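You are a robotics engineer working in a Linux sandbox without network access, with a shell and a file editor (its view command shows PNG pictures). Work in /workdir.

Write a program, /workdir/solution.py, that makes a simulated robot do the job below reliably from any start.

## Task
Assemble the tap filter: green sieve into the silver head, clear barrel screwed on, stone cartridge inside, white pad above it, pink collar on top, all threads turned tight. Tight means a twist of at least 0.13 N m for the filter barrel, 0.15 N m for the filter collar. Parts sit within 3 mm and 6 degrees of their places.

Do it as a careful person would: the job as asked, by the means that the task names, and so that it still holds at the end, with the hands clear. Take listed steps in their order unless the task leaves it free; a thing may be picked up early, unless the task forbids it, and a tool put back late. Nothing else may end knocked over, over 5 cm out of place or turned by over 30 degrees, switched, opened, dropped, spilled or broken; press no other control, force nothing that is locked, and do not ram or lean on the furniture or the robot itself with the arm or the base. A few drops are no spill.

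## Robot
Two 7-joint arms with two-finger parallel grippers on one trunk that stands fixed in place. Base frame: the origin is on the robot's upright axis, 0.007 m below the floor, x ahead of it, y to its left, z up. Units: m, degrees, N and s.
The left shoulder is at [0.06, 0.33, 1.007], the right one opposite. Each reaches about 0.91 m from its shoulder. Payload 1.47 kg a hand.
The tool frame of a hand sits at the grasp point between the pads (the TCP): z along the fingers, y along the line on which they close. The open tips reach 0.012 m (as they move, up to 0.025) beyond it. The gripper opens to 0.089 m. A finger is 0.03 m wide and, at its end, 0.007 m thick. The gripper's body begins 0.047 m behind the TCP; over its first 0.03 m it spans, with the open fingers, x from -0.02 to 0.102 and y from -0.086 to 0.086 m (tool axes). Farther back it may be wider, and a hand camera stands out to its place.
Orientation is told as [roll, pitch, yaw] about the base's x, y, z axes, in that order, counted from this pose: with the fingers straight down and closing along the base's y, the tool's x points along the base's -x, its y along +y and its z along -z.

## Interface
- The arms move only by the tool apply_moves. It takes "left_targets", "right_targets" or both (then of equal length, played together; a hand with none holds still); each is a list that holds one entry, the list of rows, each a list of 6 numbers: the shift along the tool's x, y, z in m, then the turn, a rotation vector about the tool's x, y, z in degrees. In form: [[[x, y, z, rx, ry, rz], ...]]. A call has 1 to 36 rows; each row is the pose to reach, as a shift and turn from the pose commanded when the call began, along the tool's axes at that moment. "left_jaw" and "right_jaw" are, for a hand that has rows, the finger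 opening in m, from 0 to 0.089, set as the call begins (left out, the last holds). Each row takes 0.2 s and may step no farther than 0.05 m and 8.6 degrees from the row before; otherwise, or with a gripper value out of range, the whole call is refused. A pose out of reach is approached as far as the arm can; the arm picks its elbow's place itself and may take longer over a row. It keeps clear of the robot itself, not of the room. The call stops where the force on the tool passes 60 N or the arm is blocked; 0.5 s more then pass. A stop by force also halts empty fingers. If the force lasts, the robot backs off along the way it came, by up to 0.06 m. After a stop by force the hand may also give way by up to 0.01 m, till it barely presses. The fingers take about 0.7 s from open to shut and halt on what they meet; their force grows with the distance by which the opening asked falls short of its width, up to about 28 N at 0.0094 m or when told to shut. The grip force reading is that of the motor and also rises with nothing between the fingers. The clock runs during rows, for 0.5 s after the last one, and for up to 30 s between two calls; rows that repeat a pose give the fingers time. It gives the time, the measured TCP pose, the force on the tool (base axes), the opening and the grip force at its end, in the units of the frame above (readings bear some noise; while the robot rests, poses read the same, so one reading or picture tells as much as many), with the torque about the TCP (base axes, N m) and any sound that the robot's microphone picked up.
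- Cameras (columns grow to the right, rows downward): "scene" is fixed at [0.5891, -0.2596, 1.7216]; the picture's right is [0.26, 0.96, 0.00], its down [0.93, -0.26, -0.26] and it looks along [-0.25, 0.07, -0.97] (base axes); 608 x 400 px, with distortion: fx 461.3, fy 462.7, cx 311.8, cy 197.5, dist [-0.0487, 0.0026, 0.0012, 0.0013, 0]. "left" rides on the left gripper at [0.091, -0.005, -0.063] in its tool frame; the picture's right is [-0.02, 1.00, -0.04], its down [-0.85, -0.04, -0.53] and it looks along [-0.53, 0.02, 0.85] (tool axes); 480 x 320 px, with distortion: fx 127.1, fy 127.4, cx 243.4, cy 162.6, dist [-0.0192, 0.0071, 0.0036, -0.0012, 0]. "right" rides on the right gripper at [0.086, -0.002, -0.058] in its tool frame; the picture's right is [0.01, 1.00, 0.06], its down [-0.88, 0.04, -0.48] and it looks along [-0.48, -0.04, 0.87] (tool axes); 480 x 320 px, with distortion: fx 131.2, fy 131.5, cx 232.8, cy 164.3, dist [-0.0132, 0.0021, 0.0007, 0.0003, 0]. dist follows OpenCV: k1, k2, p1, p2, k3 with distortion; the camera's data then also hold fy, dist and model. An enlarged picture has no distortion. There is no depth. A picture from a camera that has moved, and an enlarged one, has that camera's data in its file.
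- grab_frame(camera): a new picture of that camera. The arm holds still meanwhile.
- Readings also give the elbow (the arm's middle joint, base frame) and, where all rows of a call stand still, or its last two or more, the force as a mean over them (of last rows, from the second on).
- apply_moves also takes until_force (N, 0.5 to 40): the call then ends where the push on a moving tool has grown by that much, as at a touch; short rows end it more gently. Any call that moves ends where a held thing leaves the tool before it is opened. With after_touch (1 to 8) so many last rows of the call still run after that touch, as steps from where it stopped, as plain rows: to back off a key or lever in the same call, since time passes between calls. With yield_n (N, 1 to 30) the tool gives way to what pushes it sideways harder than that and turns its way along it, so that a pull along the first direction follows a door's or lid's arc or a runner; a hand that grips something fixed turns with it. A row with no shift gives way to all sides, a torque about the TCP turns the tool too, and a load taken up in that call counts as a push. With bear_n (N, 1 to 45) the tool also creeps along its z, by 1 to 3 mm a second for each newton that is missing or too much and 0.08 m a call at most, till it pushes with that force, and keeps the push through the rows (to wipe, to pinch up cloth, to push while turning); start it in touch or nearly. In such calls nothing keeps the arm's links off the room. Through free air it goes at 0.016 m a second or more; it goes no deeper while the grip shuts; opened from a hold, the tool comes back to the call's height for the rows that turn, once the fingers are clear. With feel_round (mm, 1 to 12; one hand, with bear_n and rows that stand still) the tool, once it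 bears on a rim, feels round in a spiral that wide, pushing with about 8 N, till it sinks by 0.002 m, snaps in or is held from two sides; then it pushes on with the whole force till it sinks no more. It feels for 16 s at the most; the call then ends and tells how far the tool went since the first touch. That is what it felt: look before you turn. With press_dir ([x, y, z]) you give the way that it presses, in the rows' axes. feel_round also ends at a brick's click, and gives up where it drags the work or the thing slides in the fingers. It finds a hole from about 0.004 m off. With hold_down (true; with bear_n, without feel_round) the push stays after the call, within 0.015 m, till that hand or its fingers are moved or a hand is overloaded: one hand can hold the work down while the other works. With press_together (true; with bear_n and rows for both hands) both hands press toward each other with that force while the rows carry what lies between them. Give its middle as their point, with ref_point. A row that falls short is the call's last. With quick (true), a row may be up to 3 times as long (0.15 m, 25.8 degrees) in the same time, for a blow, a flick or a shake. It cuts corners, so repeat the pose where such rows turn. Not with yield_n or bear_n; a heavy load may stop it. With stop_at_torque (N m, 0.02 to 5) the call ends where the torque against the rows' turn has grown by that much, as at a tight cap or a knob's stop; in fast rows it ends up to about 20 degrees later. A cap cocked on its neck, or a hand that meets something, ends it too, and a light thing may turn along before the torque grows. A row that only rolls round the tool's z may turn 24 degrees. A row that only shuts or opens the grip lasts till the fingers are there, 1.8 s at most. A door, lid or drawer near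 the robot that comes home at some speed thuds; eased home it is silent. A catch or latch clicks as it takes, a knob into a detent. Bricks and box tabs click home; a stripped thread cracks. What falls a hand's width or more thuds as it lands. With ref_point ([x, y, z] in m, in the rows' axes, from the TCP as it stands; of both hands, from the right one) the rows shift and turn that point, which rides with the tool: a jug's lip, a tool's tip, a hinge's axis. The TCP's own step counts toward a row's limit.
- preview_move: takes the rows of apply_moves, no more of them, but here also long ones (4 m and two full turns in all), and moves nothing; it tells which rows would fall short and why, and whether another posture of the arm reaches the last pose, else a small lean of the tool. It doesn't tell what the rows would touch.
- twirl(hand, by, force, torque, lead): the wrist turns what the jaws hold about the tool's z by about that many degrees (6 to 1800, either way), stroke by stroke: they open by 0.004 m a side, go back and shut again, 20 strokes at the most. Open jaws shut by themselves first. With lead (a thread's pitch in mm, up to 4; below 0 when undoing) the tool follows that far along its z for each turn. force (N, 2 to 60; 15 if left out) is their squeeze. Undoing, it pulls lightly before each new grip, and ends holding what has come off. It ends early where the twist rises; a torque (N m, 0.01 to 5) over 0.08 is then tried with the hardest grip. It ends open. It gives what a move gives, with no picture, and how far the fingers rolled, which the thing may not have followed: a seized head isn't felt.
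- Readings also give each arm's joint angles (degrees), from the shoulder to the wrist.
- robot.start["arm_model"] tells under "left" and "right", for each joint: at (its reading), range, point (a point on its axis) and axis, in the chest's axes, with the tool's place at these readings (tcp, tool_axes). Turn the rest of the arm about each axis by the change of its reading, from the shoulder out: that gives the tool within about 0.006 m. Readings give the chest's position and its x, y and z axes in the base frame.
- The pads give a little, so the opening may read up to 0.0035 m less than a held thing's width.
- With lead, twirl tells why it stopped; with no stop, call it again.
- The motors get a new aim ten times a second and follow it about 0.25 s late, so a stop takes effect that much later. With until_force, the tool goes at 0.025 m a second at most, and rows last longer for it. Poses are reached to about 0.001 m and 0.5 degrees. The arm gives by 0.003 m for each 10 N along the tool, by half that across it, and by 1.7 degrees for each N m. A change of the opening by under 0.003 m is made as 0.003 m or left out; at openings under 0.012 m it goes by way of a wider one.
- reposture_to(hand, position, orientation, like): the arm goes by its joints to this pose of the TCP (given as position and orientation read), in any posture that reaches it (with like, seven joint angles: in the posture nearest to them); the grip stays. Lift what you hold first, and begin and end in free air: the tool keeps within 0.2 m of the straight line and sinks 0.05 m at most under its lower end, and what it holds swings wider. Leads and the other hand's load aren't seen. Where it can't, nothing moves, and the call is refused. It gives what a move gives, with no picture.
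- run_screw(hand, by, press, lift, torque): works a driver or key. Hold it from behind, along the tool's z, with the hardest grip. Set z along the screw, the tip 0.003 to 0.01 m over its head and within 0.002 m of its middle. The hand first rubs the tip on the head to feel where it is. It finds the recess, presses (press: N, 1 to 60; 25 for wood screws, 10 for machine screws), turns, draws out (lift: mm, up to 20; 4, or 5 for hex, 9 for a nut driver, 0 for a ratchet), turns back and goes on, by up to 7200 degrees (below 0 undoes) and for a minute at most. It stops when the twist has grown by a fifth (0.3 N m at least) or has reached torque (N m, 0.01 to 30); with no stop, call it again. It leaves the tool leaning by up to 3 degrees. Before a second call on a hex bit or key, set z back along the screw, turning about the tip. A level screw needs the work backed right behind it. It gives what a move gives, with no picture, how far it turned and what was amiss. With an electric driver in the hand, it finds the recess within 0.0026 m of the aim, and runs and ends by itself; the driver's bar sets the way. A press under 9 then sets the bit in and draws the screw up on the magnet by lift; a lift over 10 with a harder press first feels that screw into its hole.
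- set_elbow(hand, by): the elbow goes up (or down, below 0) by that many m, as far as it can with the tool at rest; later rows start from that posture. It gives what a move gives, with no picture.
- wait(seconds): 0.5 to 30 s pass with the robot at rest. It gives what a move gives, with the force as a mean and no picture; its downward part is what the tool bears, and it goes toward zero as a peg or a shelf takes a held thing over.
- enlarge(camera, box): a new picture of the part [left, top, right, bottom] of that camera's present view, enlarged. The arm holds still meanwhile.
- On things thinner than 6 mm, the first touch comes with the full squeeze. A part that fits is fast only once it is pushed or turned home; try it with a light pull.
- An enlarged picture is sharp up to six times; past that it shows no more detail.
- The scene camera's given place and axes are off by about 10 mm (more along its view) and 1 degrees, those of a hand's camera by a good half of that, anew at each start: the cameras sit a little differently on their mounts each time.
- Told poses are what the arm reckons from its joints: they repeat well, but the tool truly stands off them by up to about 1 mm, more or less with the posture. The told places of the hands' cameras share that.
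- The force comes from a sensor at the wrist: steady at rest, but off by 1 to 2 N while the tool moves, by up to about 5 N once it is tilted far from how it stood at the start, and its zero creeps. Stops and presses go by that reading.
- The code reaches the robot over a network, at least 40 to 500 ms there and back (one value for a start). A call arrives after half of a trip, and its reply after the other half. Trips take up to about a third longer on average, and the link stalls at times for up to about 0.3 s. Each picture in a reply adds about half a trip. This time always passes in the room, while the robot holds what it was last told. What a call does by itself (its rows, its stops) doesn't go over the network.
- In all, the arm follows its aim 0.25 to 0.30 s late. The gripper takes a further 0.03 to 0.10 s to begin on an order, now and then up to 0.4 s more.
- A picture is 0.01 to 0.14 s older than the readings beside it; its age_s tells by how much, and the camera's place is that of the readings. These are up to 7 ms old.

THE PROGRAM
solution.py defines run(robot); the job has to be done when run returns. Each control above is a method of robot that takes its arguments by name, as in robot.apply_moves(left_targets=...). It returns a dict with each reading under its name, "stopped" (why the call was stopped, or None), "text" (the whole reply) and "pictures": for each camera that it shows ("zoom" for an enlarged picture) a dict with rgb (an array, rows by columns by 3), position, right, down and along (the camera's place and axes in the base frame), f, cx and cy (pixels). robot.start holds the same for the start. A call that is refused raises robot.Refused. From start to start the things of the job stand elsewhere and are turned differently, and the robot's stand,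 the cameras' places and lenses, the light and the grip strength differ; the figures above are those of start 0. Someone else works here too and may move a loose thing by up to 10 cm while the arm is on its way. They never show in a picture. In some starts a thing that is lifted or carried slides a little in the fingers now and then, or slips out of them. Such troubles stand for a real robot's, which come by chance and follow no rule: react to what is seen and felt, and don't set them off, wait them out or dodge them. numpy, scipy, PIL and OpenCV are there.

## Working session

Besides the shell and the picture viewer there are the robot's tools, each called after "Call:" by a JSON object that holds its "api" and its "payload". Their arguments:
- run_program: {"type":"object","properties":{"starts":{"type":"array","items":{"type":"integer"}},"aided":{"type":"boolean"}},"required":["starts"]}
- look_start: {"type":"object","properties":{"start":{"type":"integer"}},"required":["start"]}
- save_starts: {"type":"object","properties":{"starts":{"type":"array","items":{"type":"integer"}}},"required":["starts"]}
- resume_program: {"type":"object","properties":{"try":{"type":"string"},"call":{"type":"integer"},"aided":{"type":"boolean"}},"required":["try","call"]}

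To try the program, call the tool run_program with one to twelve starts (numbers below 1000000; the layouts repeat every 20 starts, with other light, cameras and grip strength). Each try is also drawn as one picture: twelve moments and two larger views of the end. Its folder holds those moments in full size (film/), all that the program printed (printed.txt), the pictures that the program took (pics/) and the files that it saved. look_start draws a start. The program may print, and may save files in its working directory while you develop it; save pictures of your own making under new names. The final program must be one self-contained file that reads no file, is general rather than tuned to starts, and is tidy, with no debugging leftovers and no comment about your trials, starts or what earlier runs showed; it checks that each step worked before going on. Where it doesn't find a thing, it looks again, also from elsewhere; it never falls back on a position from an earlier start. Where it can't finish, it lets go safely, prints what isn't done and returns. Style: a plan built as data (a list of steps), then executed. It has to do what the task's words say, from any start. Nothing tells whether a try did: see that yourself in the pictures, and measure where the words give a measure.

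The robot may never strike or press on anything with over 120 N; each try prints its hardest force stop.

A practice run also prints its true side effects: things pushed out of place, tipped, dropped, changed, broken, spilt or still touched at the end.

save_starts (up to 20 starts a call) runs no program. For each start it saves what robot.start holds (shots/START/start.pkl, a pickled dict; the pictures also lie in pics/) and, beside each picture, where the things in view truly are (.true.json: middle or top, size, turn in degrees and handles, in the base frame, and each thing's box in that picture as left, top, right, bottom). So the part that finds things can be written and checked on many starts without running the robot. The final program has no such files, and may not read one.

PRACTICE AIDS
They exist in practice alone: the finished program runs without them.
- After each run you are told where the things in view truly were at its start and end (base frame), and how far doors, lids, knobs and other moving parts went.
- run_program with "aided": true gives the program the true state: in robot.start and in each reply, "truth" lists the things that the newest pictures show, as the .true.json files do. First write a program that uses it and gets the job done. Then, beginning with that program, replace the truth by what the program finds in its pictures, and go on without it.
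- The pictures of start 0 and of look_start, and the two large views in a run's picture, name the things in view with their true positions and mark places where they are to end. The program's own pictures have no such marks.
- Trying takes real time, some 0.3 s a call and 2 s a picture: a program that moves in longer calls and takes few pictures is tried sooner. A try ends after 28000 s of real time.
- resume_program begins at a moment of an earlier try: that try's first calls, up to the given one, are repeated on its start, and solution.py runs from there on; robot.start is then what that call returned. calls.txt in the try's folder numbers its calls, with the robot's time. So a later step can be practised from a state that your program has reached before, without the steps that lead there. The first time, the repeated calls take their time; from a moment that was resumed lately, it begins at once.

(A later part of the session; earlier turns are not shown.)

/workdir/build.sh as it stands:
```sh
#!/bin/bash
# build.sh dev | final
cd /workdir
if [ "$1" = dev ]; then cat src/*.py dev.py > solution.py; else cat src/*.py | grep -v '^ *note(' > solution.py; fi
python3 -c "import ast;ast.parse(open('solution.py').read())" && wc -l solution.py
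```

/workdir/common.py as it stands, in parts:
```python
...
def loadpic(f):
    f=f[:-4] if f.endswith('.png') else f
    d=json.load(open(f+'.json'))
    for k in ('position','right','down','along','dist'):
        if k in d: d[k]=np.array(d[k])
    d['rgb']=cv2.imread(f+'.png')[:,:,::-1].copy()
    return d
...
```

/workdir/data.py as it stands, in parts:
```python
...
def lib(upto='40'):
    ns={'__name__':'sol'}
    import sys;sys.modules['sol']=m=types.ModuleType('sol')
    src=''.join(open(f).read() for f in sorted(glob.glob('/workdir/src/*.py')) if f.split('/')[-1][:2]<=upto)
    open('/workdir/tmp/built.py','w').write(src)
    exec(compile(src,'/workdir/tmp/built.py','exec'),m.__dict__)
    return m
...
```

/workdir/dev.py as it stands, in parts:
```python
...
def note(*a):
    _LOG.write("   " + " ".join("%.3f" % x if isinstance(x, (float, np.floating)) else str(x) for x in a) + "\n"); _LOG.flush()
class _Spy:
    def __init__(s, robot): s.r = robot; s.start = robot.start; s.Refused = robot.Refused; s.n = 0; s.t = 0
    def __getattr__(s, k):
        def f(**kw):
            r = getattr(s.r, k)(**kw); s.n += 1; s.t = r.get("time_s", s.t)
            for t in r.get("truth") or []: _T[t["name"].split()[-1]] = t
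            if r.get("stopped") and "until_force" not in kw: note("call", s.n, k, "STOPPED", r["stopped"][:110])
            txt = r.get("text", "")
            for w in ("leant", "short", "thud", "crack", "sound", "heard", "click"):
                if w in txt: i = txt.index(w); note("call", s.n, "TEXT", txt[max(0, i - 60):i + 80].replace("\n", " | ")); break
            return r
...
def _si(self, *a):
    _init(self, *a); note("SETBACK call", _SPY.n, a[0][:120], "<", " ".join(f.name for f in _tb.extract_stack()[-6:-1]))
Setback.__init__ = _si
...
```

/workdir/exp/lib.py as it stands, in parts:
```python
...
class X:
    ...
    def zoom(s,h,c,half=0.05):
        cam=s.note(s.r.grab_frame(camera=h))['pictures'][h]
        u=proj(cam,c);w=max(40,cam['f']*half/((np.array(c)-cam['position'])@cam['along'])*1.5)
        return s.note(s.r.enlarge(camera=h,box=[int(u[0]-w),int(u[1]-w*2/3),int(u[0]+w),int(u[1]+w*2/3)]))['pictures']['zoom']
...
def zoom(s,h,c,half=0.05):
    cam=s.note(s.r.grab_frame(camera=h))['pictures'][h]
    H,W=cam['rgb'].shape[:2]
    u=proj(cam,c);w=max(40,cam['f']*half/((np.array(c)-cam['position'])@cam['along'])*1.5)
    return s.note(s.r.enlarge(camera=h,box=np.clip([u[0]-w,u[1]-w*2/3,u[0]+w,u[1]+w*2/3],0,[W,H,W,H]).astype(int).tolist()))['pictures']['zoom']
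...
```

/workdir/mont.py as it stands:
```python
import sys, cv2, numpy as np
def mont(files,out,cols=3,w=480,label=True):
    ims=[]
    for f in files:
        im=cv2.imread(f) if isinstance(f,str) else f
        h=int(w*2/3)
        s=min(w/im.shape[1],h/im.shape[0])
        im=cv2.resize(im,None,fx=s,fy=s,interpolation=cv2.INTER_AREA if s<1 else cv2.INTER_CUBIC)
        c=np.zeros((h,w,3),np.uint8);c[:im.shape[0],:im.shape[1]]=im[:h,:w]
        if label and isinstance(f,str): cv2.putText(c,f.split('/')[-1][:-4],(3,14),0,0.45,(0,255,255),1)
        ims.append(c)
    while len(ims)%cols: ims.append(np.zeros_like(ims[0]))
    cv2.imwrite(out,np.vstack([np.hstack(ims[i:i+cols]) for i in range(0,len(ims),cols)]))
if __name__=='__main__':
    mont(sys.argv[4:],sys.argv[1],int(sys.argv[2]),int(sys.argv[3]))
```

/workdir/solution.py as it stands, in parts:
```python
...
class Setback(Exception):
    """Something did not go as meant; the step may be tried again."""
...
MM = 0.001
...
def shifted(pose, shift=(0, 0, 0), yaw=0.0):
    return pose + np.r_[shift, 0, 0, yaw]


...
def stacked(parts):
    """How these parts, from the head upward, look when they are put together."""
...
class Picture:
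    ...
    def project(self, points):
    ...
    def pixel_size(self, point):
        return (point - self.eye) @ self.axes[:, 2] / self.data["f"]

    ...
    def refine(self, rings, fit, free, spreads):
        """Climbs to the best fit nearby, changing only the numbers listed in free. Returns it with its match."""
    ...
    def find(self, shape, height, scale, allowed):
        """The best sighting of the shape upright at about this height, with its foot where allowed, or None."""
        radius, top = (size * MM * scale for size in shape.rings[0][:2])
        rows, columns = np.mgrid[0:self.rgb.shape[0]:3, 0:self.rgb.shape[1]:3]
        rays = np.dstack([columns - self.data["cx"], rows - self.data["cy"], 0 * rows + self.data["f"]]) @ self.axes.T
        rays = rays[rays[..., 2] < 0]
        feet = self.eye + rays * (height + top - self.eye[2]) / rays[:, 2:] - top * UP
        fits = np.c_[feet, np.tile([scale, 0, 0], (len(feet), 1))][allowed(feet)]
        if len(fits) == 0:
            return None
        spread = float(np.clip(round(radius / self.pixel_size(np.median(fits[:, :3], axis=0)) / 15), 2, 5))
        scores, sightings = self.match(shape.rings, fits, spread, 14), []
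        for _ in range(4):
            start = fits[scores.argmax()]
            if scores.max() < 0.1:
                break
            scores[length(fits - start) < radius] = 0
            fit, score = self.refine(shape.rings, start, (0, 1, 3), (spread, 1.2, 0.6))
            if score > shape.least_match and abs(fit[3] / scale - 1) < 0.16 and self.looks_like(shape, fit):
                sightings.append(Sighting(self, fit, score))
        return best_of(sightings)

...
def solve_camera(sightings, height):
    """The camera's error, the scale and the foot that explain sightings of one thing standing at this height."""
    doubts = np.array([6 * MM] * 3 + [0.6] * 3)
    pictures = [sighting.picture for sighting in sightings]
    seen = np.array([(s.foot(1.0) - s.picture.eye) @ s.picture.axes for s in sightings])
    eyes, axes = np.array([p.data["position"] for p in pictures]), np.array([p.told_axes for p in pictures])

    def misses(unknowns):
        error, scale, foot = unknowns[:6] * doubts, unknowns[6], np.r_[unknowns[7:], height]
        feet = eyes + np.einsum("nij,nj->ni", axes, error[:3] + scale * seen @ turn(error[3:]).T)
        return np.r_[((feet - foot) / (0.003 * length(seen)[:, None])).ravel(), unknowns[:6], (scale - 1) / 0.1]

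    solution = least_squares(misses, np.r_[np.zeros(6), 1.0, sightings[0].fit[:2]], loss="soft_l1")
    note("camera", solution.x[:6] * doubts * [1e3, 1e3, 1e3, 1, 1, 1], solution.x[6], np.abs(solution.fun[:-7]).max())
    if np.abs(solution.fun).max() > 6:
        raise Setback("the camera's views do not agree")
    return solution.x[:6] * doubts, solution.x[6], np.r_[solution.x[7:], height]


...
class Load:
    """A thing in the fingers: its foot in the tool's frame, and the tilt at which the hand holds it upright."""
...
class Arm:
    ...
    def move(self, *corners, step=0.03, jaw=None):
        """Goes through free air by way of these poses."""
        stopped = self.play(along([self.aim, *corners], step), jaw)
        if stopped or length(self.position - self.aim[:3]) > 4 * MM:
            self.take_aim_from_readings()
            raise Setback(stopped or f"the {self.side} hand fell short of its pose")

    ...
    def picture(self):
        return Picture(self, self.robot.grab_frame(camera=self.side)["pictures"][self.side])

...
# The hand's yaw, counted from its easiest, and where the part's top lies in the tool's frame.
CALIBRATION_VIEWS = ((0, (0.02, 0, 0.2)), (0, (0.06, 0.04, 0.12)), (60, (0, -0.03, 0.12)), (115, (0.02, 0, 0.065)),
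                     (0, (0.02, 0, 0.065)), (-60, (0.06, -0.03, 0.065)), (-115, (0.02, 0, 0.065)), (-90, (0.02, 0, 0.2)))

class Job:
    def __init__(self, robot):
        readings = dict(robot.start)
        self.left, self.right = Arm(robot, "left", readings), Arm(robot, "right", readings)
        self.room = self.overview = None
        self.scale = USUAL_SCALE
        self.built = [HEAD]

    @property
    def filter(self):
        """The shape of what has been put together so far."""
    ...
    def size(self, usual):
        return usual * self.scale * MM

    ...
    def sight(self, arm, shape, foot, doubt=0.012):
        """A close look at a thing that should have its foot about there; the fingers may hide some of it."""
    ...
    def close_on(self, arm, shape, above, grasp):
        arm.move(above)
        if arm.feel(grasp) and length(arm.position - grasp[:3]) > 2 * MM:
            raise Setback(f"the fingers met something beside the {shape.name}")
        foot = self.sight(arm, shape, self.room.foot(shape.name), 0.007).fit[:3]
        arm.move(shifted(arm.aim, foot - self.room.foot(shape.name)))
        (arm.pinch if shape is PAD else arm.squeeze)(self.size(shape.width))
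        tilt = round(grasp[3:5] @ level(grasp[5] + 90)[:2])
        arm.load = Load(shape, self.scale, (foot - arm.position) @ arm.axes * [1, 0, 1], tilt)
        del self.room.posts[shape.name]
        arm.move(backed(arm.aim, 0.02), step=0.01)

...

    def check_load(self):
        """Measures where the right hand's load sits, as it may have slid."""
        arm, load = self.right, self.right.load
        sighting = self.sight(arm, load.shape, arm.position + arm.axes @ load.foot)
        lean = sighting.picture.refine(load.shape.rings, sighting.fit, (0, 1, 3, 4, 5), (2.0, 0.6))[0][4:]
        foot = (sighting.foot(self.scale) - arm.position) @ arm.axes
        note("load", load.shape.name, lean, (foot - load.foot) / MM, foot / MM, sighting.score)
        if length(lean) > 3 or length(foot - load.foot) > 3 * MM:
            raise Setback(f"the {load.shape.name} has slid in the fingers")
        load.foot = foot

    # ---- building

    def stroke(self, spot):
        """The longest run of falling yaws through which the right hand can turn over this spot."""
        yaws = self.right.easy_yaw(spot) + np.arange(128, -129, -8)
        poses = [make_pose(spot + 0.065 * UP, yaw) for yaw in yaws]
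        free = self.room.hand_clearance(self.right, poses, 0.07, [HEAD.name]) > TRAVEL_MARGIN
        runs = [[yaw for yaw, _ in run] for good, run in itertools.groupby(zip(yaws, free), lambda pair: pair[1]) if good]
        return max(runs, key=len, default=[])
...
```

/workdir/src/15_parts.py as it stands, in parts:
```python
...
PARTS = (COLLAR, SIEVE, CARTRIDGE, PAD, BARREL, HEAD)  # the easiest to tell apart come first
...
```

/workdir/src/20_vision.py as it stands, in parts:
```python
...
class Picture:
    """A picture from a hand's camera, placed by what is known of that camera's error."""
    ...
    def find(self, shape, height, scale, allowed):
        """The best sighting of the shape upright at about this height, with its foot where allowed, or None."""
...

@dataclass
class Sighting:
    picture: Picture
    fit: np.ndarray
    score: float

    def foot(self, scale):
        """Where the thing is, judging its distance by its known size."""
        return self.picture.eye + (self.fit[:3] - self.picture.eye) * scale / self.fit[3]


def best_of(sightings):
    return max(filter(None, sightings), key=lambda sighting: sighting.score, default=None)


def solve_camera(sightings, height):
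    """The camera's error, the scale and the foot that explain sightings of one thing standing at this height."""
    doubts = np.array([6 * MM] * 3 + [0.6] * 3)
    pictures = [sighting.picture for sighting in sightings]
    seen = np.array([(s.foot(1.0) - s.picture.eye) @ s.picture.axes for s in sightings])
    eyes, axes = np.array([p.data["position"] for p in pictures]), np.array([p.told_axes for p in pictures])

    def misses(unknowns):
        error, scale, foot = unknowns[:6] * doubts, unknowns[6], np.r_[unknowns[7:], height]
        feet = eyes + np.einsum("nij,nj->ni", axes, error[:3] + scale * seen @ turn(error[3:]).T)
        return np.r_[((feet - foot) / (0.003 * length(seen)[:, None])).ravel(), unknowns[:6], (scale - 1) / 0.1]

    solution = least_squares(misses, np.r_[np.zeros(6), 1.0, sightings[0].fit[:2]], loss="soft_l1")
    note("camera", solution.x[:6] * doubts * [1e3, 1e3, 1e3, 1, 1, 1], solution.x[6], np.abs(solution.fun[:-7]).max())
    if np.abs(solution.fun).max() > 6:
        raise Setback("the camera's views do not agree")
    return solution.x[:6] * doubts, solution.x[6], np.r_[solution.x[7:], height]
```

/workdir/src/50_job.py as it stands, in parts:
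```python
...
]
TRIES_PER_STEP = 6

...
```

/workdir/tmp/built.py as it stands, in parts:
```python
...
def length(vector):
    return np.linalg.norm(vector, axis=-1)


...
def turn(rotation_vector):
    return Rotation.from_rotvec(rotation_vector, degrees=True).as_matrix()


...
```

Call:
{"api": "run_program", "payload": {"starts": [46,47], "aided": true}}

```text
start 46: the program ran to its end; ended at 61 s after 42 calls; force stops 0; side effects: none; picture: runs/023_start46/film.png
truly, at the start (base frame, m): filter head middle [0.644, 0.165, 0.753], turned -54.0 degrees; filter sieve middle [0.46, 0.121, 0.751], turned -179.0 degrees; stone cartridge middle [0.536, 0.029, 0.757], turned -126.0 degrees; filter pad middle [0.526, -0.113, 0.746], turned 86.0 degrees; filter barrel middle [0.513, 0.128, 0.767], turned 155.0 degrees; filter collar middle [0.663, -0.05, 0.754], turned 60.0 degrees; kitchen scale tare button middle [0.59, 0.342, 0.76], slid to -0.0 (shut 0.0, open 0.002); kitchen scale middle [0.69, 0.366, 0.75], turned -109.0 degrees; top drawer middle [0.55, 0.339, 0.611], slid to 0.0267 (shut 0.0, open 0.38); measuring jug middle [0.8, -0.074, 0.813], turned -87.0 degrees; dial middle [0.819, 0.153, 0.789], turned to 0.0 degrees (shut 0.0, open 355.0)
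truly, at the end (base frame, m): filter head middle [0.644, 0.165, 0.753], turned -54.0 degrees; filter sieve middle [0.46, 0.121, 0.751], turned -179.0 degrees; stone cartridge middle [0.536, 0.029, 0.757], turned -126.0 degrees; filter pad middle [0.526, -0.113, 0.746], turned 86.0 degrees; filter barrel middle [0.513, 0.128, 0.767], turned 155.0 degrees; filter collar middle [0.663, -0.05, 0.754], turned 60.0 degrees; measuring jug middle [0.8, -0.074, 0.813], turned -87.0 degrees; dial middle [0.819, 0.153, 0.789], turned to 0.0 degrees (shut 0.0, open 355.0); kitchen timer middle [0.819, 0.153, 0.758], turned -53.0 degrees; kitchen scale tare button middle [0.59, 0.342, 0.76], slid to -0.0 (shut 0.0, open 0.002); kitchen scale middle [0.69, 0.366, 0.75], turned -109.0 degrees; top drawer middle [0.55, 0.339, 0.611], slid to 0.0267 (shut 0.0, open 0.38)
truly, parts that move: kitchen scale tare button slides from 0 (shut) to 2 (open) mm: -0 at the start, -0 to -0 on the way, -0 at the end; top drawer slides from 0 (shut) to 380 (open) mm: 26.7 at the start, 26.7 to 26.7 on the way, 26.7 at the end; dial turns from 0 (shut) to 355 (open) degrees: 0 at the start, 0 to 0 on the way, 0 at the end; rice cooker heat dial turns from 210 (shut) to 0 (open) degrees: 210 at the start, 210 to 210 on the way, 210 at the end; food cupboard door turns from 0 (shut) to 88 (open) degrees: 0 at the start, 0 to 0 on the way, 0 at the end
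Setback while trying to calibrate the right camera: the camera's views do not agree
Setback while trying to calibrate the right camera: the camera's views do not agree
Not done: calibrate the right camera; measure where things stand; stand the head where there is room; put the sieve into the head; screw the barrel on; turn the barrel tight; check the barrel's seat; put the cartridge into the barrel; lay the pad on the cartridge; screw the collar on; turn the collar tight; check the collar's seat; take the hands away

start 47: the program ran to its end; ended at 77 s after 41 calls; force stops 0; side effects: none; picture: runs/023_start47/film.png
truly, at the start (base frame, m): filter head middle [0.558, 0.04, 0.757], turned 33.0 degrees; filter sieve middle [0.478, 0.073, 0.755], turned -144.0 degrees; stone cartridge middle [0.534, -0.178, 0.761], turned 41.0 degrees; filter pad middle [0.526, -0.048, 0.751], turned 107.0 degrees; filter barrel middle [0.437, -0.183, 0.77], turned 112.0 degrees; filter collar middle [0.657, -0.294, 0.758], turned 36.0 degrees; kitchen scale tare button middle [0.582, 0.181, 0.765], slid to -0.0 (shut 0.0, open 0.002); dial middle [0.71, 0.041, 0.794], turned to 0.0 degrees (shut 0.0, open 355.0); kitchen scale middle [0.617, 0.276, 0.755], turned -53.0 degrees; kitchen timer middle [0.71, 0.041, 0.764], turned -51.0 degrees; measuring jug middle [0.743, -0.108, 0.819], turned -68.0 degrees
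truly, at the end (base frame, m): filter head middle [0.558, 0.04, 0.757], turned 33.0 degrees; filter sieve middle [0.478, 0.073, 0.755], turned -144.0 degrees; stone cartridge middle [0.534, -0.178, 0.761], turned 41.0 degrees; filter pad middle [0.526, -0.048, 0.751], turned 107.0 degrees; filter barrel middle [0.437, -0.183, 0.77], turned 112.0 degrees; filter collar middle [0.657, -0.294, 0.758], turned 36.0 degrees; kitchen scale tare button middle [0.582, 0.181, 0.765], slid to -0.0 (shut 0.0, open 0.002); dial middle [0.71, 0.041, 0.794], turned to 0.0 degrees (shut 0.0, open 355.0); kitchen timer middle [0.71, 0.041, 0.764], turned -51.0 degrees; kitchen scale middle [0.617, 0.276, 0.755], turned -53.0 degrees; measuring jug middle [0.743, -0.108, 0.819], turned -68.0 degrees; top drawer middle [0.498, 0.269, 0.616], slid to 0.0 (shut 0.0, open 0.38)
truly, parts that move: kitchen scale tare button slides from 0 (shut) to 2 (open) mm: -0 at the start, -0 to -0 on the way, -0 at the end; dial turns from 0 (shut) to 355 (open) degrees: 0 at the start, 0 to 0 on the way, 0 at the end; food cupboard door turns from 0 (shut) to 88 (open) degrees: 0 at the start, 0 to 0 on the way, 0 at the end; top drawer slides from 0 (shut) to 380 (open) mm: 0 at the start, 0 to 0 on the way, 0 at the end; rice cooker heat dial turns from 210 (shut) to 0 (open) degrees: 210 at the start, 210 to 210 on the way, 210 at the end
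Setback while trying to calibrate the right camera: the camera's views do not agree
Setback while trying to calibrate the right camera: the camera's views do not agree
Not done: calibrate the right camera; measure where things stand; stand the head where there is room; put the sieve into the head; screw the barrel on; turn the barrel tight; check the barrel's seat; put the cartridge into the barrel; lay the pad on the cartridge; screw the collar on; turn the collar tight; check the collar's seat; take the hands away
```

```bash
cd /workdir && wc -l src/* dev.py; cat runs/023_start46/log.txt; tail -8 runs/023_start47/log.txt
```

```text
   96 src/10_base.py
   53 src/15_parts.py
  193 src/20_vision.py
  232 src/30_arm.py
  124 src/40_room.py
  561 src/50_job.py
   53 dev.py
 1312 total
## call 0 t=0 cpu=0 find the counter
## call 7 t=14 cpu=1 find the parts
   MAP col[-3. -1.] sie[  4. -11.] car[ 1. -6.] pad[3. 0.] bar[  1. -10.] hea[ -5. -11.] z0 9.0 scale 0.970/0.982
## call 15 t=17 cpu=5 feel the counter's height
## call 19 t=36 cpu=5 calibrate the right camera
   camera [ 0.01  0.22 -0.34 -0.    0.   -0.  ] 0.963 0.011
   camera [ 0.21  4.06 -9.87  0.1  -0.12  0.06] 0.993 0.379
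   camera [-4.59  3.39 -7.77  0.21 -0.17  0.08] 0.955 8.523
   SETBACK call 25 the camera's views do not agree < run carry_out carry_out calibrate solve_camera
   camera [ 0.02  0.23 -0.36 -0.    0.    0.  ] 0.961 0.011
   camera [  0.24   4.32 -24.37   0.47   0.9    0.26] 1.056 3.584
   camera [-11.16  -3.55 -10.33   0.19   0.37  -0.03] 0.943 19.548
   SETBACK call 42 the camera's views do not agree < run carry_out carry_out calibrate solve_camera
## end call 42 t=61 cpu=10
   camera [  0.21   3.3  -12.87   0.05   0.15   0.05] 0.910 0.426
   camera [ -8.21   0.64 -14.16   0.13   0.09  -0.01] 0.873 8.631
   SETBACK call 24 the camera's views do not agree < run carry_out carry_out calibrate solve_camera
   camera [ 0.03  0.42 -0.79 -0.01 -0.   -0.  ] 0.875 0.024
   camera [  0.27   3.7  -33.38   0.45   1.86   0.24] 0.998 4.075
   camera [-16.4  -13.12  -6.62   0.13   0.36  -0.11] 0.819 27.727
   SETBACK call 41 the camera's views do not agree < run carry_out carry_out calibrate solve_camera
## end call 41 t=76 cpu=10
```

```bash
cd /workdir && python3 - <<'EOF'
s=open('src/20_vision.py').read()
a=s.index("@dataclass\nclass Sighting");b=s.index("def best_of")
s=s[:a]+'''class Sighting:
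    def __init__(self, picture, fit, score):
        self.picture, self.fit, self.score = picture, fit, score
        self.seen = (fit[:3] - picture.eye) @ picture.axes / fit[3]

    def foot(self, scale):
        """Where the thing is, judging its distance by its known size."""
        return self.picture.eye + self.picture.axes @ self.seen * scale


'''+s[b:]
s=s.replace("[(s.foot(1.0) - s.picture.eye) @ s.picture.axes for s in sightings]","[sighting.seen for sighting in sightings]")
open('src/20_vision.py','w').write(s)
EOF
./build.sh dev; sed -i 's/^TRIES_PER_STEP = 6/TRIES_PER_STEP = 2/' solution.py
```

```text
1311 solution.py
```

Call:
{"api": "run_program", "payload": {"starts": [46,47], "aided": true}}

```text
start 46: the program ran to its end; ended at 204 s after 144 calls; force stops 0; side effects: none; picture: runs/024_start46/film.png
truly, at the start (base frame, m): filter head middle [0.644, 0.165, 0.753], turned -54.0 degrees; filter sieve middle [0.46, 0.121, 0.751], turned -179.0 degrees; stone cartridge middle [0.536, 0.029, 0.757], turned -126.0 degrees; filter pad middle [0.526, -0.113, 0.746], turned 86.0 degrees; filter barrel middle [0.513, 0.128, 0.767], turned 155.0 degrees; filter collar middle [0.663, -0.05, 0.754], turned 60.0 degrees; kitchen scale tare button middle [0.59, 0.342, 0.76], slid to -0.0 (shut 0.0, open 0.002); kitchen scale middle [0.69, 0.366, 0.75], turned -109.0 degrees; top drawer middle [0.55, 0.339, 0.611], slid to 0.0267 (shut 0.0, open 0.38); measuring jug middle [0.8, -0.074, 0.813], turned -87.0 degrees; dial middle [0.819, 0.153, 0.789], turned to 0.0 degrees (shut 0.0, open 355.0)
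truly, at the end (base frame, m): filter head middle [0.622, 0.041, 0.753], turned -58.0 degrees; filter sieve middle [0.622, 0.041, 0.755], turned -150.0 degrees; stone cartridge middle [0.536, 0.029, 0.757], turned -126.0 degrees; filter pad middle [0.526, -0.113, 0.746], turned 86.0 degrees; filter barrel middle [0.621, -0.146, 0.767], turned -127.0 degrees; filter collar middle [0.663, -0.05, 0.754], turned 60.0 degrees; kitchen scale tare button middle [0.59, 0.342, 0.76], slid to -0.0 (shut 0.0, open 0.002)
truly, parts that move: kitchen scale tare button slides from 0 (shut) to 2 (open) mm: -0 at the start, -0 to -0 on the way, -0 at the end; top drawer slides from 0 (shut) to 380 (open) mm: 26.7 at the start, 26.7 to 26.7 on the way, 26.7 at the end; dial turns from 0 (shut) to 355 (open) degrees: 0 at the start, 0 to 0 on the way, 0 at the end; rice cooker heat dial turns from 210 (shut) to 0 (open) degrees: 210 at the start, 210 to 210 on the way, 210 at the end; food cupboard door turns from 0 (shut) to 88 (open) degrees: 0 at the start, 0 to 0 on the way, 0 at the end
Setback while trying to put the sieve into the head: the head is not to be seen where it should be
Setback while trying to screw the barrel on: the head is not to be seen where it should be
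Setback while trying to screw the barrel on: not found standing on the counter: head
Not done: screw the barrel on; turn the barrel tight; check the barrel's seat; put the cartridge into the barrel; lay the pad on the cartridge; screw the collar on; turn the collar tight; check the collar's seat; take the hands away

start 47: the program ran to its end; ended at 177 s after 96 calls; force stops 0; side effects: none; picture: runs/024_start47/film.png
truly, at the start (base frame, m): filter head middle [0.558, 0.04, 0.757], turned 33.0 degrees; filter sieve middle [0.478, 0.073, 0.755], turned -144.0 degrees; stone cartridge middle [0.534, -0.178, 0.761], turned 41.0 degrees; filter pad middle [0.526, -0.048, 0.751], turned 107.0 degrees; filter barrel middle [0.437, -0.183, 0.77], turned 112.0 degrees; filter collar middle [0.657, -0.294, 0.758], turned 36.0 degrees; kitchen scale tare button middle [0.582, 0.181, 0.765], slid to -0.0 (shut 0.0, open 0.002); dial middle [0.71, 0.041, 0.794], turned to 0.0 degrees (shut 0.0, open 355.0); kitchen scale middle [0.617, 0.276, 0.755], turned -53.0 degrees; kitchen timer middle [0.71, 0.041, 0.764], turned -51.0 degrees; measuring jug middle [0.743, -0.108, 0.819], turned -68.0 degrees
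truly, at the end (base frame, m): filter head middle [0.439, -0.07, 0.757], turned 33.0 degrees; filter sieve middle [0.438, -0.07, 0.759], turned -142.0 degrees; stone cartridge middle [0.534, -0.178, 0.761], turned 41.0 degrees; filter pad middle [0.526, -0.048, 0.751], turned 107.0 degrees; filter barrel middle [0.437, -0.183, 0.77], turned 112.0 degrees; filter collar middle [0.657, -0.294, 0.758], turned 36.0 degrees; kitchen scale tare button middle [0.582, 0.181, 0.765], slid to -0.0 (shut 0.0, open 0.002); dial middle [0.71, 0.041, 0.794], turned to 0.0 degrees (shut 0.0, open 355.0); kitchen timer middle [0.71, 0.041, 0.764], turned -51.0 degrees; measuring jug middle [0.743, -0.108, 0.819], turned -68.0 degrees; food cupboard door middle [0.378, -0.219, 0.463], turned to 0.0 degrees (shut 0.0, open 88.0); kitchen scale middle [0.617, 0.276, 0.755], turned -53.0 degrees; top drawer middle [0.498, 0.269, 0.616], slid to 0.0 (shut 0.0, open 0.38)
truly, parts that move: kitchen scale tare button slides from 0 (shut) to 2 (open) mm: -0 at the start, -0 to -0 on the way, -0 at the end; dial turns from 0 (shut) to 355 (open) degrees: 0 at the start, 0 to 0 on the way, 0 at the end; food cupboard door turns from 0 (shut) to 88 (open) degrees: 0 at the start, 0 to 0 on the way, 0 at the end; top drawer slides from 0 (shut) to 380 (open) mm: 0 at the start, 0 to 0 on the way, 0 at the end; rice cooker heat dial turns from 210 (shut) to 0 (open) degrees: 210 at the start, 210 to 210 on the way, 210 at the end
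Setback while trying to put the sieve into the head: the sieve has slid in the fingers
Setback while trying to put the sieve into the head: the head is not to be seen where it should be
Not done: put the sieve into the head; screw the barrel on; turn the barrel tight; check the barrel's seat; put the cartridge into the barrel; lay the pad on the cartridge; screw the collar on; turn the collar tight; check the collar's seat; take the hands away
```

```bash
cd /workdir; for d in runs/024_*; do tail -n +5 $d/log.txt | cut -c1-170 | head -70; done
```

```text
## call 19 t=37 cpu=5 calibrate the right camera
   camera [ 0.01  0.23 -0.35 -0.    0.   -0.  ] 0.962 0.011
   camera [ 0.21  3.95 -9.5   0.16 -0.09  0.09] 0.992 0.424
   camera [-0.51  4.28 -9.76  0.11 -0.14  0.05] 0.993 0.510
   camera [ -1.11   4.94 -10.03   0.1   -0.19   0.29] 0.995 0.520
   camera [ -1.92   5.27 -10.05   0.12  -0.05   0.46] 0.996 0.543
   camera [ -1.65   5.32 -10.06   0.14  -0.11   0.46] 0.996 0.433
   camera [ -1.71   5.25 -10.19   0.11  -0.1    0.46] 0.996 0.513
   camera [ -1.54   5.03 -10.23   0.04  -0.15   0.45] 0.996 0.526
## call 35 t=56 cpu=6 measure where things stand
   MAP tim[1. 2.] col[-1. -0.] sie[-1. -1.] car[-1. -2.] pad[-0. -1.] bar[-1. -1.] hea[-2. -1.] z0 0.5 scale 0.996/0.982
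## call 43 t=61 cpu=11 stand the head where there is room
   pick head right call 45 uv [0.24 0.54] yaw-easy 0 tilt 20
## call 55 t=87 cpu=11 put the sieve into the head
   pick sieve right call 57 uv [0.04 0.54] yaw-easy -45 tilt 0
   load sieve [-0.22  0.39] [-0.97 -0.13  0.35] [-0.51 -0.13 37.62] 1.268
   SETBACK call 72 the head is not to be seen where it should be < carry_out drop_in check_insert look_at_filter sight
   proud sieve -0.899
   TRUE hea[0. 0. 0.] t0 sie[ 0.  0. -0.] t0
## call 104 t=156 cpu=32 screw the barrel on
   pick barrel right call 106 uv [0.1  0.53] yaw-easy 0 tilt 0
   SETBACK call 114 the head is not to be seen where it should be < carry_out carry_out screw_on bring_over sight
   SETBACK call 144 not found standing on the counter: head < run carry_out carry_out recover survey
## end call 144 t=204 cpu=52
## call 7 t=18 cpu=1 find the parts
   MAP col[-6.  6.] sie[ -1. -11.] car[-4. -0.] pad[-4. -6.] bar[ 1. -0.] hea[-4. -6.] z0 4.0 scale 0.970/0.893
## call 15 t=23 cpu=5 feel the counter's height
## call 18 t=41 cpu=6 calibrate the right camera
   camera [ 0.03  0.42 -0.78 -0.01 -0.   -0.  ] 0.875 0.024
   camera [  0.2    3.3  -12.42   0.12   0.18   0.09] 0.909 0.490
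   camera [ -2.91   1.84 -15.1   -0.07  -0.09  -0.07] 0.914 1.999
   camera [ -3.73   1.75 -15.29  -0.15  -0.1    0.09] 0.913 1.723
   camera [ -4.01   2.38 -15.11   0.01   0.01   0.1 ] 0.914 2.084
   camera [ -3.82   2.79 -15.16   0.09  -0.     0.01] 0.914 1.952
   camera [ -3.91   2.53 -15.22   0.03   0.01  -0.04] 0.914 1.730
   camera [ -4.03   2.84 -15.47   0.12   0.06  -0.03] 0.915 1.944
## call 34 t=66 cpu=6 measure where things stand
   MAP tim[1. 4.] col[-2.  3.] sie[-0.  1.] car[-1.  1.] pad[-1.  1.] bar[-0.  1.] hea[-0.  5.] z0 0.8 scale 0.915/0.893
## call 42 t=74 cpu=11 stand the head where there is room
   pick head right call 44 uv [0.23 0.49] yaw-easy 0 tilt 0
## call 54 t=103 cpu=12 put the sieve into the head
   pick sieve right call 56 uv [0.16 0.54] yaw-easy 0 tilt 0
   load sieve [ 0.39 -0.05] [-3.48  0.7   4.96] [-3.6   0.7  40.83] 1.203
   SETBACK call 65 the sieve has slid in the fingers < carry_out carry_out drop_in bring_over check_load
   pick sieve right call 81 uv [0.08 0.18] yaw-easy 0 tilt 0
   load sieve [0.32 0.81] [-0.85  0.48  1.59] [-0.71  0.48 37.36] 1.335
   SETBACK call 96 the head is not to be seen where it should be < carry_out drop_in check_insert look_at_filter sight
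   TRUE hea[0. 0. 0.] t0 sie[-1.  0.  0.] t0
## end call 96 t=176 cpu=17
```

```bash
cd /workdir && python3 mont.py tmp/m.png 6 320 runs/024_start47/pics/{020,026,028,034,064,065,088,089,096}_zoom.png runs/024_start46/pics/{021,072,114}_zoom.png 2>&1 | tail -1; ls runs/024_start47/pics | grep png | tr '\n' ' '
```

```text
AttributeError: 'NoneType' object has no attribute 'shape'
000_left.png 000_right.png 000_scene.png 008_right.png 012_zoom.png 013_zoom.png 014_zoom.png 016_zoom.png 017_zoom.png 018_zoom.png 025_zoom.png 028_zoom.png 030_zoom.png 033_zoom.png 035_zoom.png 038_zoom.png 041_zoom.png 043_zoom.png 046_zoom.png 047_zoom.png 048_zoom.png 050_zoom.png 051_zoom.png 052_zoom.png 056_zoom.png 060_zoom.png 072_zoom.png 076_zoom.png 082_zoom.png 083_zoom.png 093_zoom.png 094_zoom.png 095_zoom.png 097_zoom.png 098_zoom.png 100_zoom.png 103_zoom.png 106_zoom.png 112_zoom.png 113_zoom.png 121_zoom.png 
```

View /workdir/tmp/m.png

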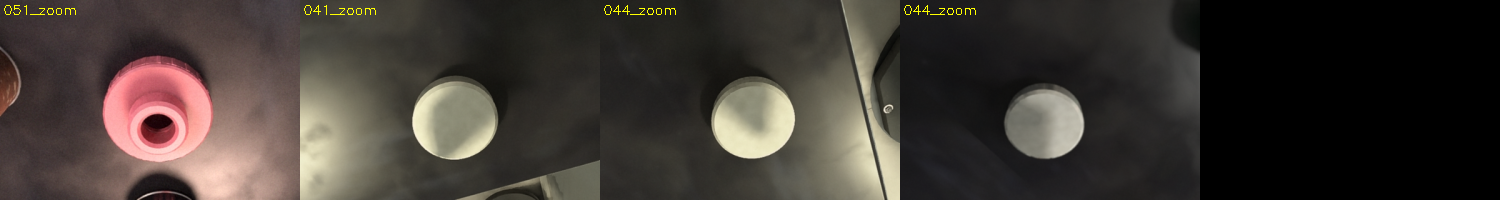

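```bash
cd /workdir && python3 mont.py tmp/m.png 4 400 runs/024_start47/pics/{025,035,076,083,106,113,121}_zoom.png $(ls runs/024_start46/pics/*zoom.png | tail -20 | head -1) && sed -n 20,26p runs/024_start47/calls.txt | cut -c1-150
cat > v13.py <<'EOF'
from data import *
from scipy.optimize import least_squares
S=lib();np.set_printoptions(suppress=True,precision=3,linewidth=200)
for s,z0,sc,places in((46,.7405,.982,{'collar':[.663,-.05],'sieve':[.46,.121],'cartridge':[.536,.029]}),(47,.746,.893,{'collar':[.657,-.294],'sieve':[.478,.073],'cartridge':[.534,-.178]})):
    arm=types.SimpleNamespace(camera_error=np.zeros(6))
    P=[S.Picture(arm,loadpic(f)) for f in sorted(glob.glob(f'runs/024_start{s}/pics/*zoom.png'))[6:14]]
    for sh in S.PARTS[:3]:
        G=[p.find(sh,z0,sc,lambda f:S.length(f[:,:2]-places[sh.name])<.03) for p in P]
        if all(G): break
    seen=np.array([g.seen for g in G]);eyes=np.array([p.eye for p in P]);axes=np.array([p.axes for p in P])
    for fix in (1,0):
        def r(x):
            feet=eyes+np.einsum('nij,nj->ni',axes,x[:3]*.006+x[6]*(seen*[1,1,1+x[9]])@S.turn(x[3:6]*.6).T)
            return np.r_[((feet-np.r_[x[7:9],z0])/.0005).ravel(),x[:6],x[9]*(1e4 if fix else 10)]
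        o=least_squares(r,np.r_[np.zeros(6),1,places[sh.name],0]);print(s,sh.name,'scale',o.x[6]/sc,'f',o.x[9],o.x[:3]*6,o.x[3:6]*.6,'z res',o.fun[2:24:3]*.5,'xy',np.abs(o.fun[:24].reshape(8,3)[:,:2]).max()*.5)
    print(np.linalg.norm(seen,axis=1),[round(p.data['f']) for p in P])
EOF
python3 v13.py
```

```text
20 43.9 s enlarge
21 46.0 s apply_moves
22 46.4 s enlarge
23 49.2 s apply_moves
24 49.6 s enlarge
25 52.2 s apply_moves
26 52.6 s enlarge
46 cartridge scale 1.0134927445074278 f -4.762231785156257e-07 [-1.356  4.572 -9.201] [ 0.05  -0.225  0.528] z res [ 0.044  0.135 -0.155  0.051  0.223 -0.195 -0.212  0.038] xy 0.40213581634451767
46 cartridge scale 1.0153577486591576 f -0.002824604588267256 [-1.358  4.517 -9.05 ] [ 0.003 -0.222  0.526] z res [ 0.066  0.059 -0.105  0.055  0.226 -0.262 -0.188  0.079] xy 0.39677091160922673
[0.312 0.23  0.241 0.182 0.181 0.176 0.185 0.314] [652, 520, 714, 531, 531, 432, 561, 779]
47 sieve scale 1.0287109807353132 f 4.2686013225711786e-07 [ -3.984   2.645 -15.462] [ 0.151  0.059 -0.032] z res [ 0.827  0.281 -1.515  0.133  0.285 -0.137 -0.307  0.328] xy 0.49543059398809985
47 sieve scale 1.0269990660109738 f 0.0023977619472170765 [ -3.994   2.696 -15.584] [ 0.183  0.057 -0.031] z res [ 0.809  0.337 -1.546  0.131  0.291 -0.08  -0.329  0.281] xy 0.4261954787028732
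[0.326 0.237 0.251 0.188 0.186 0.182 0.194 0.331] [741, 653, 853, 644, 638, 549, 691, 844]
```

View /workdir/tmp/m.png

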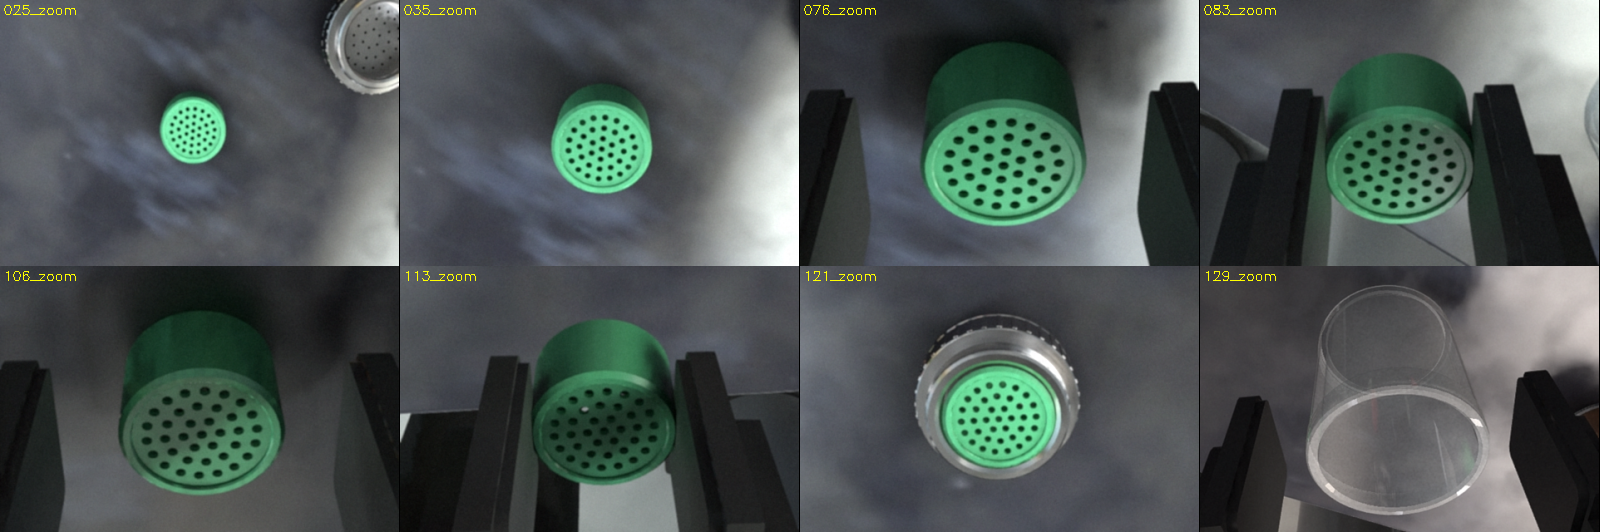

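```bash
cd /workdir && cat > ed.py <<'EOF'
import glob
def sub(old,new,count=1):
    hits=[f for f in sorted(glob.glob('/workdir/src/*.py'))+['/workdir/dev.py'] if old in open(f).read()]
    assert len(hits)==1,(len(hits),old[:70])
    s=open(hits[0]).read();assert count==0 or s.count(old)==count,(s.count(old),old[:70])
    open(hits[0],'w').write(s.replace(old,new))
def block(start,end,new):
    hits=[f for f in sorted(glob.glob('/workdir/src/*.py')) if start in open(f).read()]
    assert len(hits)==1,(len(hits),start)
    s=open(hits[0]).read();a=s.index(start);b=s.index(end,a+1)
    open(hits[0],'w').write(s[:a]+new+s[b:])
EOF
python3 - <<'EOF'
from ed import *
sub('''        spread = float(np.clip(round(radius / self.pixel_size(np.median(fits[:, :3], axis=0)) / 15), 2, 5))
''','''        spread = 2.0 if self.arm.calibrated or radius < 30 * self.pixel_size(np.median(fits[:, :3], axis=0)) else 4.0
''')
sub('''            fit, score = self.refine(shape.rings, start, (0, 1, 3), (spread, 1.2, 0.6))
''','''            start, _ = self.refine(shape.rings, start, (0, 1) if self.arm.calibrated else (0, 1, 3), [spread])
            fit, score = self.refine(shape.rings, start, (0, 1, 3), (1.2, 0.6))
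''')
sub('''        return np.r_[((feet - foot) / (0.003 * length(seen)[:, None])).ravel(), unknowns[:6], (scale - 1) / 0.1]
''','''        rays = (foot - eyes) / length(foot - eyes)[:, None] ** 2
        return np.r_[np.cross(feet - foot, rays).ravel() / 0.002, ((feet - foot) * rays).sum(axis=1) / 0.012, unknowns[:6]]
''')
sub("solution.x[6], np.abs(solution.fun[:-7]).max())","solution.x[6], np.abs(solution.fun[:-6]).max(), len(sightings)) if len(sightings) > 5 else 0")
block("CALIBRATION_VIEWS = ","\n\nclass Job",'''CALIBRATION_VIEWS = ((0, (0.02, 0, 0.2)), (0, (0.03, 0.08, 0.07)), (115, (0.02, 0, 0.065)), (60, (0.12, 0, 0.065)),
                     (0, (0, 0, 0.065)), (0, (0.03, -0.08, 0.07)), (-60, (0.1, 0, 0.065)), (-115, (0.02, 0, 0.065)),
                     (-90, (0.02, 0, 0.2)))
''')
sub("arm.load = Load(shape, self.scale, (foot - arm.position)","arm.load = Load(shape, fit[3], (fit[:3] - arm.position)")
sub('''        foot = self.sight(arm, shape, self.room.foot(shape.name), 0.007).fit[:3]
        arm.move(shifted(arm.aim, foot - self.room.foot(shape.name)))
''','''        fit = self.sight(arm, shape, self.room.foot(shape.name), 0.008).fit
        note("pre", (fit[:3] - self.room.foot(shape.name)) @ arm.axes / MM, fit[3] / self.scale)
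        arm.move(shifted(arm.aim, fit[:3] - self.room.foot(shape.name)))
''')
block("    def check_load(","    # ---- building",'''    def check_load(self):
        """Looks whether the right hand's load still sits as it was gripped."""
        arm, load = self.right, self.right.load
        foot = arm.position + arm.axes @ load.foot
        sighting = self.sight(arm, load.shape, foot, 0.008)
        fit, _ = sighting.picture.refine(load.shape.rings, np.r_[sighting.fit[:3], load.scale, 0, 0], (0, 1, 4, 5), (2.0, 0.6))
        note("load", load.shape.name, "lean", fit[4:], (fit[:3] - foot) @ arm.axes / MM, "upright", (sighting.fit[:3] - foot) @ arm.axes / MM, sighting.fit[3] / load.scale, sighting.score, "gap", (arm.gap - self.size(load.shape.width)) / MM)
        if length(fit[4:]) > 3 or length(fit[:3] - foot) > 1.5 * MM:
            raise Setback(f"the {load.shape.name} has slid in the fingers")

''')
sub('''for t in r.get("truth") or []''','''s.z = getattr(s, "z", 0) + (k == "enlarge")
            for t in r.get("truth") or []''')
sub('''note("SETBACK call", _SPY.n,''','''note("SETBACK call", _SPY.n, "zoom", _SPY.z,''')
sub("s.n = 0; s.t = 0","s.n = 0; s.t = 0; s.z = 0")
open('data.py','a').write('''
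def zooms(run,s): return sorted(glob.glob(f'/workdir/runs/{run:03d}_start{s}/pics/*zoom.png'),key=lambda f:int(f.split('/')[-1].split('_')[0]))
''')
EOF
sed -i 's/^    exec(compile/    m.note=lambda *a:0\n    exec(compile/' data.py
cat > v14.py <<'EOF'
from data import *
S=lib();np.set_printoptions(suppress=True,precision=3,linewidth=200)
arm=types.SimpleNamespace(camera_error=np.array([-.00154,.005,-.009,.04,-.15,.45]),calibrated=True);sh=S.stacked([S.HEAD,S.SIEVE])
for f in zooms(24,46)[26:]:
    p=S.Picture(arm,loadpic(f));c=np.array([.622,.041,.741])
    if (np.abs(p.project(c)-[240,160])<[215,135]).all():
        g=p.find(sh,.741,.982,lambda f:S.length(f-c)<.1)
        print(f[-12:-9],g and (round(g.score,2),round(g.fit[3],3),((g.fit[:2]-c[:2])*1e3).round(1)),end=';')
EOF
python3 v14.py | sed 's/np.float64//g;s/array//g'; ./build.sh dev; sed -i 's/^TRIES_PER_STEP = 6/TRIES_PER_STEP = 2/' solution.py
```

```text
087 ((1.11), (0.988), ([-0.5, -1.4]));094 None;095 ((1.08), (0.841), ([-1.7, -0.6]));103 None;104 None;112 ((1.02), (0.836), ([-0.2, -1.2]));113 ((1.01), (0.841), ([-0.2, -1.2]));120 ((1.04), (0.984), ([-0.8, -1. ]));126 ((0.96), (0.955), ([0.5, 0.2]));135 ((0.79), (0.993), ([ 0.2, -1.4]));146 None;147 None;154 None;155 None;163 ((1.15), (0.83), ([ 0.3, -0.6]));164 ((1.12), (0.827), ([ 0.5, -0.8]));1315 solution.py
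```

Call:
{"api": "run_program", "payload": {"starts": [46,47], "aided": true}}

```text
start 46: the program ran to its end; ended at 138 s after 93 calls; force stops 0; side effects: tf sieve is still touched; picture: runs/025_start46/film.png
truly, at the start (base frame, m): filter head middle [0.644, 0.165, 0.753], turned -54.0 degrees; filter sieve middle [0.46, 0.121, 0.751], turned -179.0 degrees; stone cartridge middle [0.536, 0.029, 0.757], turned -126.0 degrees; filter pad middle [0.526, -0.113, 0.746], turned 86.0 degrees; filter barrel middle [0.513, 0.128, 0.767], turned 155.0 degrees; filter collar middle [0.663, -0.05, 0.754], turned 60.0 degrees; kitchen scale tare button middle [0.59, 0.342, 0.76], slid to -0.0 (shut 0.0, open 0.002); kitchen scale middle [0.69, 0.366, 0.75], turned -109.0 degrees; top drawer middle [0.55, 0.339, 0.611], slid to 0.0267 (shut 0.0, open 0.38); measuring jug middle [0.8, -0.074, 0.813], turned -87.0 degrees; dial middle [0.819, 0.153, 0.789], turned to 0.0 degrees (shut 0.0, open 355.0)
truly, at the end (base frame, m): filter head middle [0.619, 0.043, 0.753], turned -57.0 degrees; filter sieve middle [0.576, 0.014, 0.79], turned 165.0 degrees; stone cartridge middle [0.536, 0.029, 0.757], turned -126.0 degrees; filter pad middle [0.526, -0.113, 0.746], turned 86.0 degrees; filter barrel middle [0.513, 0.128, 0.767], turned 155.0 degrees; filter collar middle [0.663, -0.05, 0.754], turned 60.0 degrees; measuring jug middle [0.8, -0.074, 0.813], turned -87.0 degrees; dial middle [0.819, 0.153, 0.789], turned to 0.0 degrees (shut 0.0, open 355.0); kitchen timer middle [0.819, 0.153, 0.758], turned -53.0 degrees; kitchen scale tare button middle [0.59, 0.342, 0.76], slid to -0.0 (shut 0.0, open 0.002); kitchen scale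 middle [0.69, 0.366, 0.75], turned -109.0 degrees; top drawer middle [0.55, 0.339, 0.611], slid to 0.0267 (shut 0.0, open 0.38); food cupboard door middle [0.502, -0.152, 0.457], turned to 0.0 degrees (shut 0.0, open 88.0)
truly, parts that move: kitchen scale tare button slides from 0 (shut) to 2 (open) mm: -0 at the start, -0 to -0 on the way, -0 at the end; top drawer slides from 0 (shut) to 380 (open) mm: 26.7 at the start, 26.7 to 26.7 on the way, 26.7 at the end; dial turns from 0 (shut) to 355 (open) degrees: 0 at the start, 0 to 0 on the way, 0 at the end; rice cooker heat dial turns from 210 (shut) to 0 (open) degrees: 210 at the start, 210 to 210 on the way, 210 at the end; food cupboard door turns from 0 (shut) to 88 (open) degrees: 0 at the start, 0 to 0 on the way, 0 at the end
Setback while trying to put the sieve into the head: the sieve has slid in the fingers
Setback while trying to put the sieve into the head: the sieve is not to be seen where it should be
Not done: put the sieve into the head; screw the barrel on; turn the barrel tight; check the barrel's seat; put the cartridge into the barrel; lay the pad on the cartridge; screw the collar on; turn the collar tight; check the collar's seat; take the hands away

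start 47: the program ran to its end; ended at 647 s after 303 calls; force stops 0; side effects: none; picture: runs/025_start47/film.png
truly, at the start (base frame, m): filter head middle [0.558, 0.04, 0.757], turned 33.0 degrees; filter sieve middle [0.478, 0.073, 0.755], turned -144.0 degrees; stone cartridge middle [0.534, -0.178, 0.761], turned 41.0 degrees; filter pad middle [0.526, -0.048, 0.751], turned 107.0 degrees; filter barrel middle [0.437, -0.183, 0.77], turned 112.0 degrees; filter collar middle [0.657, -0.294, 0.758], turned 36.0 degrees; kitchen scale tare button middle [0.582, 0.181, 0.765], slid to -0.0 (shut 0.0, open 0.002); dial middle [0.71, 0.041, 0.794], turned to 0.0 degrees (shut 0.0, open 355.0); kitchen scale middle [0.617, 0.276, 0.755], turned -53.0 degrees; kitchen timer middle [0.71, 0.041, 0.764], turned -51.0 degrees; measuring jug middle [0.743, -0.108, 0.819], turned -68.0 degrees
truly, at the end (base frame, m): filter head middle [0.442, -0.068, 0.757], turned -88.0 degrees; filter sieve middle [0.442, -0.068, 0.759], turned 99.0 degrees; stone cartridge middle [0.441, -0.067, 0.783], turned 154.0 degrees; filter pad middle [0.442, -0.068, 0.803], turned -138.0 degrees; filter barrel middle [0.442, -0.068, 0.785], turned 123.0 degrees; filter collar middle [0.442, -0.068, 0.813], turned -63.0 degrees
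truly, parts that move: kitchen scale tare button slides from 0 (shut) to 2 (open) mm: -0 at the start, -0 to -0 on the way, -0 at the end; dial turns from 0 (shut) to 355 (open) degrees: 0 at the start, 0 to 0 on the way, 0 at the end; food cupboard door turns from 0 (shut) to 88 (open) degrees: 0 at the start, 0 to 0 on the way, 0 at the end; top drawer slides from 0 (shut) to 380 (open) mm: 0 at the start, 0 to 0 on the way, 0 at the end; rice cooker heat dial turns from 210 (shut) to 0 (open) degrees: 210 at the start, 210 to 210 on the way, 210 at the end
Setback while trying to put the cartridge into the barrel: the cartridge is not to be seen where it should be
The tap filter is assembled.
```

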